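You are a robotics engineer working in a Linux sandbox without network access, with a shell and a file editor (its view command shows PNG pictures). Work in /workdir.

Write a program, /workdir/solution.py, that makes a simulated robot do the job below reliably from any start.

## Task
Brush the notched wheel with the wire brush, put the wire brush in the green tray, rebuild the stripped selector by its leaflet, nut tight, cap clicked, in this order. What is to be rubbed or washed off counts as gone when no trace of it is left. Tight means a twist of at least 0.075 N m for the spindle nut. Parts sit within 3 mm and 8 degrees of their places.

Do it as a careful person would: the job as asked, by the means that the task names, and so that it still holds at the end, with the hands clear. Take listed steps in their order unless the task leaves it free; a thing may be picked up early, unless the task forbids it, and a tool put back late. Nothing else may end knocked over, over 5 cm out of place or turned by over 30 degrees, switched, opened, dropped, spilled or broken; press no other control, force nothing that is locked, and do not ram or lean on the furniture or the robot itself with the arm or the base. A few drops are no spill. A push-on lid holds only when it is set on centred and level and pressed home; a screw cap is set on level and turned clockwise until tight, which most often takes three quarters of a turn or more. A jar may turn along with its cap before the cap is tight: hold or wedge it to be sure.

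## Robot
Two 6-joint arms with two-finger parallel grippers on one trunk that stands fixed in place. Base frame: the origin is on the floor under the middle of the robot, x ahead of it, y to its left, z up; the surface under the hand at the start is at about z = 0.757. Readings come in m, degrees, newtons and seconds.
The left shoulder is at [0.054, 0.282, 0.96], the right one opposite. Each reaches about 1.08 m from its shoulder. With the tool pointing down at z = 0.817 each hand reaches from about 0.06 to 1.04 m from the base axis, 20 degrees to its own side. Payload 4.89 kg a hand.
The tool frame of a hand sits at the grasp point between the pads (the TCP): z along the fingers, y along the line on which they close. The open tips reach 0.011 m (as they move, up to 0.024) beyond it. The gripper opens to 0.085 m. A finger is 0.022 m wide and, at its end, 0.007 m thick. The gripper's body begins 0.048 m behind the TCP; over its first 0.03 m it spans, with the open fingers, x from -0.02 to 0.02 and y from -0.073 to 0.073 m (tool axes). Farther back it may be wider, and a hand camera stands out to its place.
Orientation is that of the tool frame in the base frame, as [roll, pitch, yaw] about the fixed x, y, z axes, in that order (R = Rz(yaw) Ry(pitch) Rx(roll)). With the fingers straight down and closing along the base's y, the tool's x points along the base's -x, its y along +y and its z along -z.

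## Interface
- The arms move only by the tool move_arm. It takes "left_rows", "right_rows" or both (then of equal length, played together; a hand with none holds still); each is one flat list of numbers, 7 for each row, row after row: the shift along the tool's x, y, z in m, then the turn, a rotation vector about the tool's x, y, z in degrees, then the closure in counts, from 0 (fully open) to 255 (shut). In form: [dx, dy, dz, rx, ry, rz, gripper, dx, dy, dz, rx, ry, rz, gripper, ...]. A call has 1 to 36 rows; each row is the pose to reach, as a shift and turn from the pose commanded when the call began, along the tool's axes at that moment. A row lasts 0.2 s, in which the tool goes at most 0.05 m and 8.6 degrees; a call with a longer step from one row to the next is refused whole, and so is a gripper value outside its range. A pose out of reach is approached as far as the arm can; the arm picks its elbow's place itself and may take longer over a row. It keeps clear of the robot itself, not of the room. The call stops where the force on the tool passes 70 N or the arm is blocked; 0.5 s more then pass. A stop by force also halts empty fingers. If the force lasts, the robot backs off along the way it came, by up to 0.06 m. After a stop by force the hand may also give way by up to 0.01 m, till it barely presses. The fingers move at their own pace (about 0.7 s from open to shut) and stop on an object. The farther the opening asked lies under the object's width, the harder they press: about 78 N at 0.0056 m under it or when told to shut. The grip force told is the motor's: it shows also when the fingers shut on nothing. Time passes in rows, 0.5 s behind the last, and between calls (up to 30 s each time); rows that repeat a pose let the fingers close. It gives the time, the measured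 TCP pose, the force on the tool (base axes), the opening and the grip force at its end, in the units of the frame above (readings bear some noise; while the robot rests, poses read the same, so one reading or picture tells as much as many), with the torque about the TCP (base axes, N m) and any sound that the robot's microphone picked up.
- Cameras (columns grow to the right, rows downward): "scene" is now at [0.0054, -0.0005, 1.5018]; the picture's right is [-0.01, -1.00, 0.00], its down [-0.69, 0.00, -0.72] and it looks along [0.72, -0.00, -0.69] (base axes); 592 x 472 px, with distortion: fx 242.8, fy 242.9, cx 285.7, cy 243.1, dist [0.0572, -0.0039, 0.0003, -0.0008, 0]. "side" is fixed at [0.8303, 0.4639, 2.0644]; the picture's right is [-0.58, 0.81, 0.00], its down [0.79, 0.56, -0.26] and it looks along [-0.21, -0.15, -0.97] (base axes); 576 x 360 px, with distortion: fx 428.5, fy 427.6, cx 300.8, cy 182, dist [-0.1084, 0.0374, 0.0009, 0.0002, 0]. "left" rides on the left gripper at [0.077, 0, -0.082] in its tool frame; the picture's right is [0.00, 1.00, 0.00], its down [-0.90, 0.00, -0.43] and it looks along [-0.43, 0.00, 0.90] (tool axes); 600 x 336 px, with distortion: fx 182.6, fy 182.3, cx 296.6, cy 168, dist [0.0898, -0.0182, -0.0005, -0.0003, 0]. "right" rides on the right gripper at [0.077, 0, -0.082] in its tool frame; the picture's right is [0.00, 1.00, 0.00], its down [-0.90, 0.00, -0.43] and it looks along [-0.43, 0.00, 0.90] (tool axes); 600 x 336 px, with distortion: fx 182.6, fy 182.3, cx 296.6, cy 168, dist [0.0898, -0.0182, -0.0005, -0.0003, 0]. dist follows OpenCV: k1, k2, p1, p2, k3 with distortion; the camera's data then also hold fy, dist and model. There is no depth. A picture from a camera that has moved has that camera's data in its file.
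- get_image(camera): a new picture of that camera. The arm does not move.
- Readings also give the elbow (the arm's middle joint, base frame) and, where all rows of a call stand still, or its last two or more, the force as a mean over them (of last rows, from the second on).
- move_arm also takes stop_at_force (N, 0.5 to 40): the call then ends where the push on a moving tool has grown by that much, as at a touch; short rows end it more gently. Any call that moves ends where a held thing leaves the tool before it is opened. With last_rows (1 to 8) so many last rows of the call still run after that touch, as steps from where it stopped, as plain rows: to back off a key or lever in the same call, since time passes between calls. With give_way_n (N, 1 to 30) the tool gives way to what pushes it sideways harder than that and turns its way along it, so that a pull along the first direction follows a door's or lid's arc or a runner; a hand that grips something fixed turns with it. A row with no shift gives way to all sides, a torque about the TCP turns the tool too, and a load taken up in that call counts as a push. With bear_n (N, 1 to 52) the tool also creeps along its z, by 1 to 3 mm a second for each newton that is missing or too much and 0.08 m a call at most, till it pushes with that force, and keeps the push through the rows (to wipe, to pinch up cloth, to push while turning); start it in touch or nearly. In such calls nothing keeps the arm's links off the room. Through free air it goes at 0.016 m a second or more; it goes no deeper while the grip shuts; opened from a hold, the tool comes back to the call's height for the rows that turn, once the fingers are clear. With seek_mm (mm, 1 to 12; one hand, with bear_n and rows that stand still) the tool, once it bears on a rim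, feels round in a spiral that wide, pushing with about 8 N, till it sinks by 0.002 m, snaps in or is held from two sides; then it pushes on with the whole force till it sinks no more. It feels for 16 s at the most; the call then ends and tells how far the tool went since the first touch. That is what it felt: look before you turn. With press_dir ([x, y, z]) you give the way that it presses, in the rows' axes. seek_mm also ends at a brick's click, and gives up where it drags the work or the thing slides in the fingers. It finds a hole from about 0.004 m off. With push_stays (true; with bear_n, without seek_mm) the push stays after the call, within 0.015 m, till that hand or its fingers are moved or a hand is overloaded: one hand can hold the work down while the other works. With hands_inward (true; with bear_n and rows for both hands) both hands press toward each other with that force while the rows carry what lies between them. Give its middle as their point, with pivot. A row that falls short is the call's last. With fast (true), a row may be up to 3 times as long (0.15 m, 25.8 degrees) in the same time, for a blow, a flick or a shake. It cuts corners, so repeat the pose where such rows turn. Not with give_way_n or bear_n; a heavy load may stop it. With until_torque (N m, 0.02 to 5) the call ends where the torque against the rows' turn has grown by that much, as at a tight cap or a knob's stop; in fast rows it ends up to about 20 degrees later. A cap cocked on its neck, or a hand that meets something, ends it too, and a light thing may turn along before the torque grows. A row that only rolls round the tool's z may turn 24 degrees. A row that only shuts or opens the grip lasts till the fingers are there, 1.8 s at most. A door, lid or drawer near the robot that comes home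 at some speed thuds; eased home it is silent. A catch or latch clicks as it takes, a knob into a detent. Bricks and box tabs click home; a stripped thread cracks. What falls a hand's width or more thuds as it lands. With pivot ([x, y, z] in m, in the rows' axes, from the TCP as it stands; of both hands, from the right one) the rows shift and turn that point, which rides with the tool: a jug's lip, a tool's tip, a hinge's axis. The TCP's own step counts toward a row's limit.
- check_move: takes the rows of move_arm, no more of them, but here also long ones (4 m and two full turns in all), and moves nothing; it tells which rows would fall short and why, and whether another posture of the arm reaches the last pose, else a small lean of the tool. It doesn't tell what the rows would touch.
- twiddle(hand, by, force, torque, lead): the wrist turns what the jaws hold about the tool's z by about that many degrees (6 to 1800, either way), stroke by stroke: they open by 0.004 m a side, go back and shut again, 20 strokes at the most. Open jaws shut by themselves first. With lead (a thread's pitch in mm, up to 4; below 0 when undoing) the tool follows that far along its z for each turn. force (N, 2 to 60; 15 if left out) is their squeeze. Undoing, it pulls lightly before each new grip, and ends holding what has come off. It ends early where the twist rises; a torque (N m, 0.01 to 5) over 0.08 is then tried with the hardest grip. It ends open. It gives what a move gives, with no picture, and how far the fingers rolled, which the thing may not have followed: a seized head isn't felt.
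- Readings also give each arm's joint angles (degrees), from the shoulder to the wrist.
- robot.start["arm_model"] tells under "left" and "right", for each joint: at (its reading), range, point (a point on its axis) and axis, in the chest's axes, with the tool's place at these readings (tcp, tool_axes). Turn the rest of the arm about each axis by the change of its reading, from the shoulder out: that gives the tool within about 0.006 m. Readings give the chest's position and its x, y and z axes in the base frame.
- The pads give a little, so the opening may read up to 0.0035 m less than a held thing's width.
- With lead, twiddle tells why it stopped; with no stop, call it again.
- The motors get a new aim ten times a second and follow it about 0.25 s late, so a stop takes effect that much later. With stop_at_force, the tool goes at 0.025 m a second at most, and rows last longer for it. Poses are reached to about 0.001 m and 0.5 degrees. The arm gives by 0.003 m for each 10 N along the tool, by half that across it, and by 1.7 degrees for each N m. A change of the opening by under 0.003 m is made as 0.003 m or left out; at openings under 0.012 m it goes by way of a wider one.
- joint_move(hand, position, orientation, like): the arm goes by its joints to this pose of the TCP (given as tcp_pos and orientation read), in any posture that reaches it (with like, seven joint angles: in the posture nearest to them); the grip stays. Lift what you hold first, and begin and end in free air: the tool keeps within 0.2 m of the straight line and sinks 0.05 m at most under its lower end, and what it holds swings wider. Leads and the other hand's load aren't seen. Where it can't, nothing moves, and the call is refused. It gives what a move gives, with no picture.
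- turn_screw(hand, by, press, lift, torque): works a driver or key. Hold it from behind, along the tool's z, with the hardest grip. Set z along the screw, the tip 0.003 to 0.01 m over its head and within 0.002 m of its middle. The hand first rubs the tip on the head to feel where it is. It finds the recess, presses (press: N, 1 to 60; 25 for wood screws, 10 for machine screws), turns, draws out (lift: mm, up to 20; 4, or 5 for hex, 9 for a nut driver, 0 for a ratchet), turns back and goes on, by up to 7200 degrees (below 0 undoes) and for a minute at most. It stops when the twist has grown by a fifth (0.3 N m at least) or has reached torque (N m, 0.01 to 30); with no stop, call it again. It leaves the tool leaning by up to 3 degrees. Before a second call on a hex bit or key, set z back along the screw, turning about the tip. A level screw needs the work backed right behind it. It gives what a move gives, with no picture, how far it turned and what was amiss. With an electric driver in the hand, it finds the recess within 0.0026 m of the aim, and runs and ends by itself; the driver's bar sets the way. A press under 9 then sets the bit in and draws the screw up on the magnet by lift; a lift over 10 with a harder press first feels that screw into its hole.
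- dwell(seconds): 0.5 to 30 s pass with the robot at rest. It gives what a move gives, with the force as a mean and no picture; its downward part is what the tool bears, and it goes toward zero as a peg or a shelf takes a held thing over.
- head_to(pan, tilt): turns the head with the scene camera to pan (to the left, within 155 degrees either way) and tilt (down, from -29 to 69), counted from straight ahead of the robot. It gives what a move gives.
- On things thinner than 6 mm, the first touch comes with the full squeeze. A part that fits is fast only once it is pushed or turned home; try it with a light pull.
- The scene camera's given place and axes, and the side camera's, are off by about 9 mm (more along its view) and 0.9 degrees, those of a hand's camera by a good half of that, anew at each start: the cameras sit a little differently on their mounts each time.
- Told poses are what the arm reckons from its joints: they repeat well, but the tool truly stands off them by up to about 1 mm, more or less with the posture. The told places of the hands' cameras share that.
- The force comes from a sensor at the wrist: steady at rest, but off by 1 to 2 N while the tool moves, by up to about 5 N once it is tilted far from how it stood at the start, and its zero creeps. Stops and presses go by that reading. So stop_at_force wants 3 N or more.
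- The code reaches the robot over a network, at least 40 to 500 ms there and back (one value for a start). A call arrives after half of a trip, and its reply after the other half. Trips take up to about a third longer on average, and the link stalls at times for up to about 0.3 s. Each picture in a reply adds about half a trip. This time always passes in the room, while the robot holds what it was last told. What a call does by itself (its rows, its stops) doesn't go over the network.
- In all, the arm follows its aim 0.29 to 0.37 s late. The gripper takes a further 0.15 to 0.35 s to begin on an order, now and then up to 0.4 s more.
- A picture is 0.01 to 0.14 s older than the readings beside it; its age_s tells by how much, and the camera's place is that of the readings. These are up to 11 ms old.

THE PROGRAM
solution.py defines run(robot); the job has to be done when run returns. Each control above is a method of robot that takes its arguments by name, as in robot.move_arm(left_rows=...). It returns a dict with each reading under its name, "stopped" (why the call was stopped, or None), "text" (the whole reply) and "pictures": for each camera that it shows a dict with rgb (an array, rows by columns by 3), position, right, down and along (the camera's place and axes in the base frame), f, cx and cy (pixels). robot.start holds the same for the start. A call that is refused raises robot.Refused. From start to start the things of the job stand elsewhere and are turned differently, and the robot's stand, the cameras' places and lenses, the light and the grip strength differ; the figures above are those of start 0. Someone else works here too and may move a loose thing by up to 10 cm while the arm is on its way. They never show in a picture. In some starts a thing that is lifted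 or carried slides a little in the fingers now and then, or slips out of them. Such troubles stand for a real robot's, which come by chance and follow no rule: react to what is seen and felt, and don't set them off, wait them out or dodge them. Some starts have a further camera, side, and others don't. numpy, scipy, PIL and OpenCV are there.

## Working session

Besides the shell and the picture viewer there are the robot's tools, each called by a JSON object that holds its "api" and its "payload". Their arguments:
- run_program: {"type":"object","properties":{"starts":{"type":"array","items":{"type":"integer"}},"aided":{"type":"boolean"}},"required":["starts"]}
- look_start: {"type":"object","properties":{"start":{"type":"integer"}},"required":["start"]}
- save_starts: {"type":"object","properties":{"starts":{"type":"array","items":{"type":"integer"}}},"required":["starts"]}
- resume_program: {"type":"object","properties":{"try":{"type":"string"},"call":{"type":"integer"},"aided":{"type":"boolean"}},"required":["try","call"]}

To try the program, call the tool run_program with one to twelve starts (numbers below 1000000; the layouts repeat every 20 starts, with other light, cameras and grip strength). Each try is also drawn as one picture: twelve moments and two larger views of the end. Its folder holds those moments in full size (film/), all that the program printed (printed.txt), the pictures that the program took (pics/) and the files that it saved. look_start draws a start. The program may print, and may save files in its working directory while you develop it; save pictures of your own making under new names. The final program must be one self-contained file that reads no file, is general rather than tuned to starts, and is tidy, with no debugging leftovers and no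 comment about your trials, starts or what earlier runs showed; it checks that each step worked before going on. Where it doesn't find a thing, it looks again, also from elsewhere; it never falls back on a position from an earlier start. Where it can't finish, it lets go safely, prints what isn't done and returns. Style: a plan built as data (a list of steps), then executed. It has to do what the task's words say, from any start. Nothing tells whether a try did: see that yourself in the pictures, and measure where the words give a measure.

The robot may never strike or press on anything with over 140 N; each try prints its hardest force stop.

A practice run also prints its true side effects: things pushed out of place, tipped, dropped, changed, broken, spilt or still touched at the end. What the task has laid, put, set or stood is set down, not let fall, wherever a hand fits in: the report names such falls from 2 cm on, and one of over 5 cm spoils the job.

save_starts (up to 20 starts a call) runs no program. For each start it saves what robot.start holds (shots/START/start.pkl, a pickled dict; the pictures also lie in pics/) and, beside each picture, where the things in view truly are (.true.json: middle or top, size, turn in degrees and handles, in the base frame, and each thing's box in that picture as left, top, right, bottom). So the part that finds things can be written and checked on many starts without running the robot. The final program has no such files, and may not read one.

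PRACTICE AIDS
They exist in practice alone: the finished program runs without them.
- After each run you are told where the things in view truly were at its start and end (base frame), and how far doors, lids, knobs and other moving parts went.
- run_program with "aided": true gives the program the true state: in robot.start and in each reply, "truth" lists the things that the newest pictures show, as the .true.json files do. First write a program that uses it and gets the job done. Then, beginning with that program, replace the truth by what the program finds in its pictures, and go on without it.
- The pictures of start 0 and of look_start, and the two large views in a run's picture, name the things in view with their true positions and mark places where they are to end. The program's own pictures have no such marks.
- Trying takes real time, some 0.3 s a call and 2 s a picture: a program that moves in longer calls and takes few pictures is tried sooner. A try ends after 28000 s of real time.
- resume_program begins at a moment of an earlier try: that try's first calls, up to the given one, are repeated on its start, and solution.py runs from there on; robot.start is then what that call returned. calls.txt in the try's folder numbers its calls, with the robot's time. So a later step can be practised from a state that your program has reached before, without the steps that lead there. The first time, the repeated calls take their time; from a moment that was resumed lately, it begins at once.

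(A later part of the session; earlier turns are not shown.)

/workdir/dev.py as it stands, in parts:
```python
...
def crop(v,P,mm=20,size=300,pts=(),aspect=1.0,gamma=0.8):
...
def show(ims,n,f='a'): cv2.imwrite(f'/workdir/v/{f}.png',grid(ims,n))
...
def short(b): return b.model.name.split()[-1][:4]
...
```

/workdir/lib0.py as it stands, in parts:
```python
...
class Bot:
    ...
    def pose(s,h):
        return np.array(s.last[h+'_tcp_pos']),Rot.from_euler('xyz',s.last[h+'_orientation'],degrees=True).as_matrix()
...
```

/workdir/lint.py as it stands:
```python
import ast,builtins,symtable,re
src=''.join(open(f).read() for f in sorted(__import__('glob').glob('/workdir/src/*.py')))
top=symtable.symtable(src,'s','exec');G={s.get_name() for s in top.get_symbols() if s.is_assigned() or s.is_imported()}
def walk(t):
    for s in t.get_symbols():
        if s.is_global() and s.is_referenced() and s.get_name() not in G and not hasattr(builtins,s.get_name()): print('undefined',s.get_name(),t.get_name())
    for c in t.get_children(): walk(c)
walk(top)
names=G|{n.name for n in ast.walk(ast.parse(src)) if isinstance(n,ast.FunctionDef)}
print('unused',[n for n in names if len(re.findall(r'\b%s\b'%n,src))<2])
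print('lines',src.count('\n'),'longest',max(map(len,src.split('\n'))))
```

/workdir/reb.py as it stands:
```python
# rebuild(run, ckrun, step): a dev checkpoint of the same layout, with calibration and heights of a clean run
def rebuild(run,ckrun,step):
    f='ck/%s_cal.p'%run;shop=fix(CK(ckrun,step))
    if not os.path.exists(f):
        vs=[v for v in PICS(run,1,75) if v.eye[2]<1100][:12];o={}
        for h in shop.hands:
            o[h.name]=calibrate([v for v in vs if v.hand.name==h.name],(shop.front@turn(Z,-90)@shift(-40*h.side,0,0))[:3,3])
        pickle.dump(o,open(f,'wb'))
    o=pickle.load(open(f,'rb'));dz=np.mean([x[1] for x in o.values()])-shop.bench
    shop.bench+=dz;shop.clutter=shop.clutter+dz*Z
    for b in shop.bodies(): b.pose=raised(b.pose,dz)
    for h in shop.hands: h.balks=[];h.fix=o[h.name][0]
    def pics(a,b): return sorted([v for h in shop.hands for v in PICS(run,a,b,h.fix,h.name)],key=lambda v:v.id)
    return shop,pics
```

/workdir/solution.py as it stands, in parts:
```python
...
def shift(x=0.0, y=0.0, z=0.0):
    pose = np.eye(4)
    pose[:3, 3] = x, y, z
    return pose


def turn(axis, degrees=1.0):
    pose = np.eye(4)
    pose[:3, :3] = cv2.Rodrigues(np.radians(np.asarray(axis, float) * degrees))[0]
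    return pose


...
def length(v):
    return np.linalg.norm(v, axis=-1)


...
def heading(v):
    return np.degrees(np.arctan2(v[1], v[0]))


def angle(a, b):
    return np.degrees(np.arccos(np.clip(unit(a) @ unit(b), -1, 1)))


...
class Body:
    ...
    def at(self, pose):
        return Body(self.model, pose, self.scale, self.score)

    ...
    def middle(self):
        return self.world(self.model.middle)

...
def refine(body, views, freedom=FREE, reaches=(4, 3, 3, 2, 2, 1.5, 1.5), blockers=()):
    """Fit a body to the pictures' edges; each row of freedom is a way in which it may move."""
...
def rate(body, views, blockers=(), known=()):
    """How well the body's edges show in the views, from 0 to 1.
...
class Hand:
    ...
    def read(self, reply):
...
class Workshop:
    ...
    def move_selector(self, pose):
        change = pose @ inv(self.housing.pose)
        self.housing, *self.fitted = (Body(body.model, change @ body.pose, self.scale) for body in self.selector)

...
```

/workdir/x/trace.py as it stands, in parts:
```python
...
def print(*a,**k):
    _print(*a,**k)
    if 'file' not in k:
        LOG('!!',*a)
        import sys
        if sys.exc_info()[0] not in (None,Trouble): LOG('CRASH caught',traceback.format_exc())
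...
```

View /workdir/v/a.png

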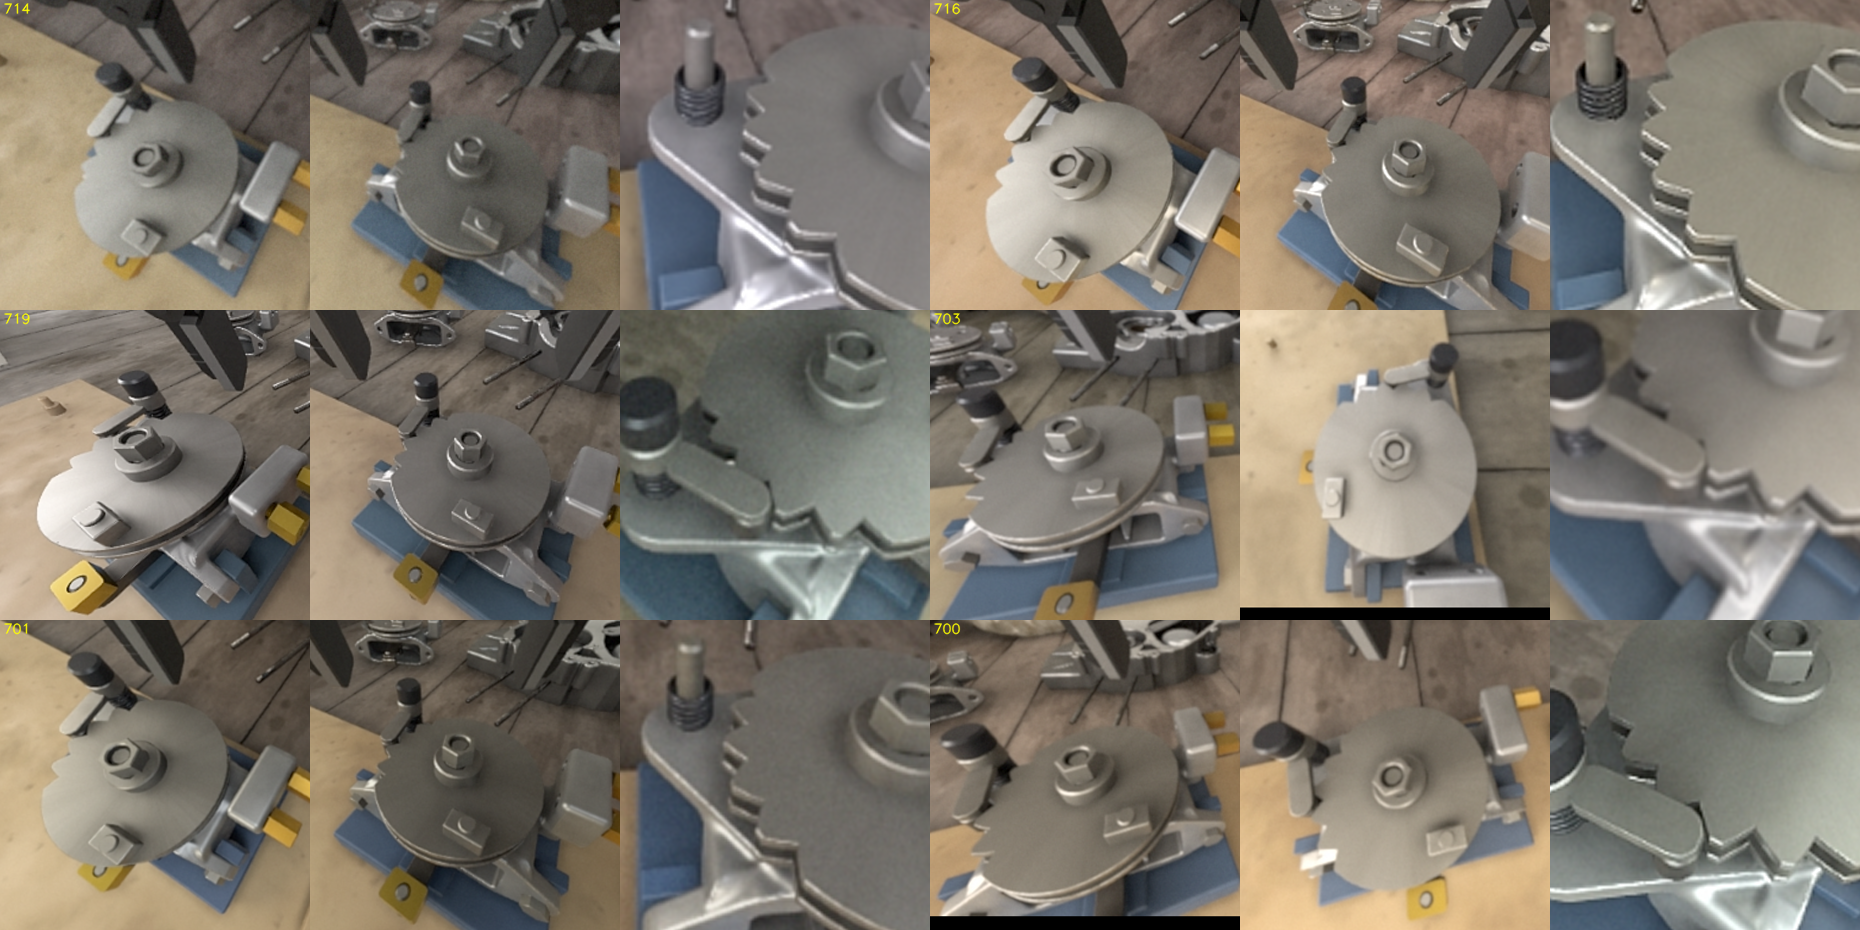

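```bash
cd /workdir && cat > t13.py <<'EOF'
exec(open('dev.py').read());exec(open('reb.py').read())
shop,pics=rebuild('060_start703','038_start83',18)
g=pics(1129,1135)
shop.move_selector(refine(shop.housing,g,np.diag([5,5,0,0,0,3,0]),(6,4,3,2,2,1.5),shop.fitted).pose)
for b in shop.fitted[-2:]:
    others=[o for o in shop.selector if o is not b];res=[]
    for yaw in (-23,-12,0,12):
        for roll in (-20,0,20):
            s=b.at(shift(*b.middle)@turn(Z,yaw)@shift(*-b.middle)@b.pose@turn(X,roll))
            s=refine(s,g,np.diag([2,2,2,6,6,6,0]),(3,3,2,2,2,1.5,1.5,1.5),others)
            ax=(inv(shop.housing.pose)@s.pose)[:3,0]
            res.append((round(float(rate(s,g,others)),2),'from',yaw,'yaw %.1f off-axis %.1f shift %.1f'%(heading(ax),angle(ax,X),length(s.middle-b.middle))))
    print(short(b),b.middle.round(0),*sorted(res)[::-1][:3],max(r for r in res if r[2]==-23),sep='\n  ')
show([crop(v,shop.fitted[-1].middle,28,380) for v in g],4)
EOF
python3 t13.py; cmp solution.py bak/solution059.py && cmp solution.py runs/060_start700/solution.py && echo "tested file in place"; python3 lint.py; grep -n "open(\|pickle\|truth\|LOG\|^import\|^from\|print(" solution.py; grep -n "#" solution.py | grep -v "\-\-\-\-" | cut -c1-170; head -12 solution.py
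```

```text
adju
  [761. 195. 832.]
  (0.5, 'from', 0, 'yaw 0.5 off-axis 2.2 shift 1.5')
  (0.5, 'from', 0, 'yaw 0.5 off-axis 2.1 shift 1.5')
  (0.5, 'from', 0, 'yaw 0.5 off-axis 2.0 shift 1.6')
  (0.25, 'from', -23, 'yaw -14.7 off-axis 17.9 shift 1.9')
adju
  [740. 195. 832.]
  (0.54, 'from', 0, 'yaw 0.1 off-axis 1.7 shift 1.6')
  (0.54, 'from', 0, 'yaw 0.1 off-axis 1.7 shift 1.6')
  (0.54, 'from', -12, 'yaw 0.1 off-axis 1.7 shift 1.6')
  (0.23, 'from', -23, 'yaw -14.1 off-axis 20.4 shift 1.9')
tested file in place
unused []
lines 2621 longest 120
7:import itertools
8:from collections import namedtuple
9:from functools import cache, cached_property
11:import cv2
12:import numpy as np
13:from numpy.linalg import inv
14:from scipy import ndimage
15:from scipy.spatial import KDTree
16:from scipy.spatial.transform import Rotation
2610:            print(f"{step.title}: {trouble}")
2624:    print("Not done: " + "; ".join(step.title for step in undone) if undone else "All steps are done.")
577:# Each is drawn as it sits in the selector: x to the right, y to the back, z up.
883:# Levels of a body's likeness.
1452:# Heights over the bench that are kept free, for things that may have come to lie or stand there unnoticed.
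1459:# Camera places (in the frame of the board), with the tool's yaw and lean.
1469:# Camera offsets from a thing, as shares of the camera's height over it, with the tool's lean.
1998:        # A wide, flat body that gives way would tip up on its edge if the fingers went on closing.
2475:        # It was felt to go home, and it lies nowhere else.
"""Brush the notched wheel, put the brush in the tray and rebuild the gear selector.

Lengths are in mm and angles in degrees; poses are 4 x 4 matrices in the base frame.
The hand cameras are calibrated on the bench's grain, parts are found by fitting edge
models to several pictures, and PLAN (at the end of the file) lists the steps of the job.
"""
import itertools
from collections import namedtuple
from functools import cache, cached_property

import cv2
import numpy as npgrep: warning: stray \ before -
grep: warning: stray \ before -
grep: warning: stray \ before -
```

View /workdir/v/a.png

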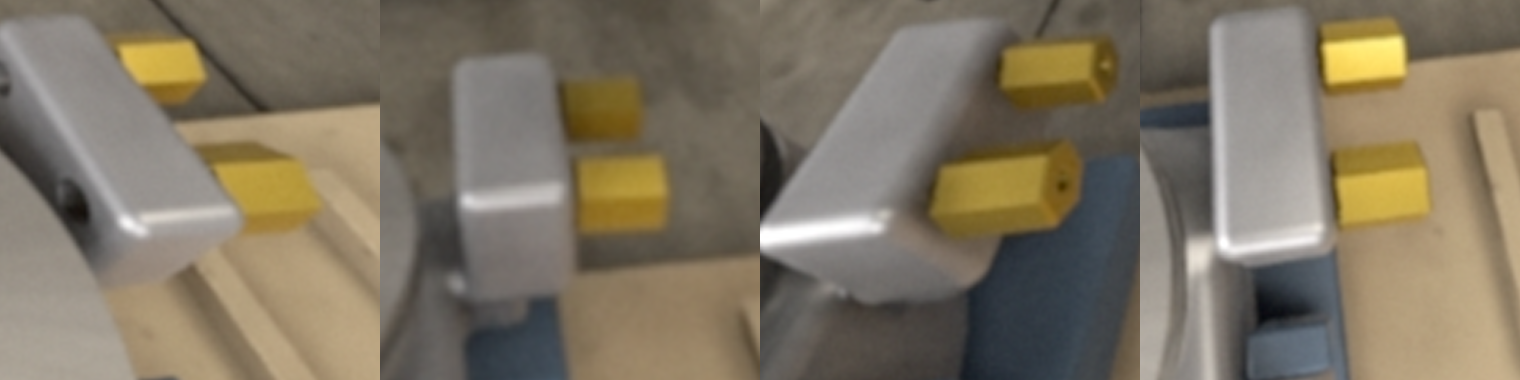

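```bash
cd /workdir && python3 - <<'EOF'
from PIL import Image
ims=[Image.open('runs/060_start%d/film.png'%s) for s in (714,716)]
ims=[i.crop((0,600,i.width,i.height)) for i in ims]
o=Image.new('RGB',(max(i.width for i in ims),sum(i.height for i in ims)))
y=0
for i in ims: o.paste(i,(0,y));y+=i.height
o.save('v/b.png')
EOF
```

```text
(no output)
```

View /workdir/v/b.png

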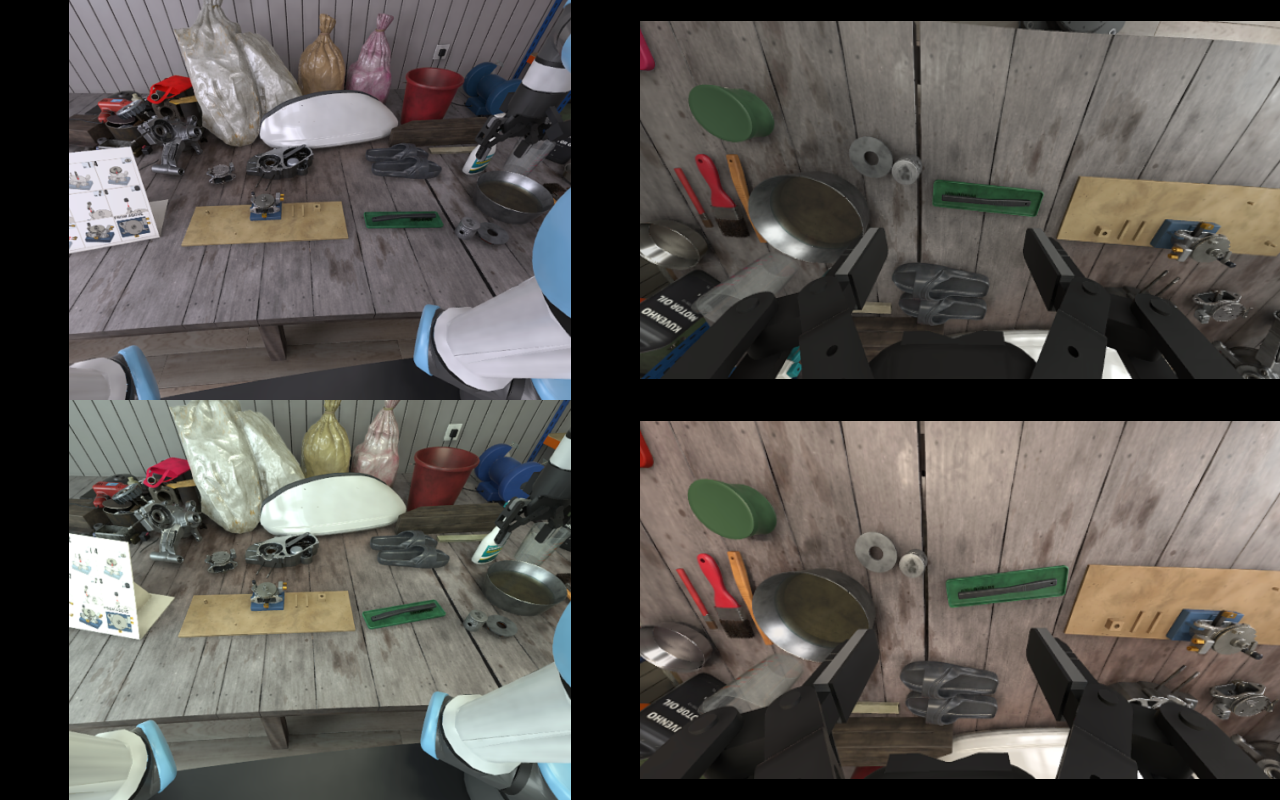

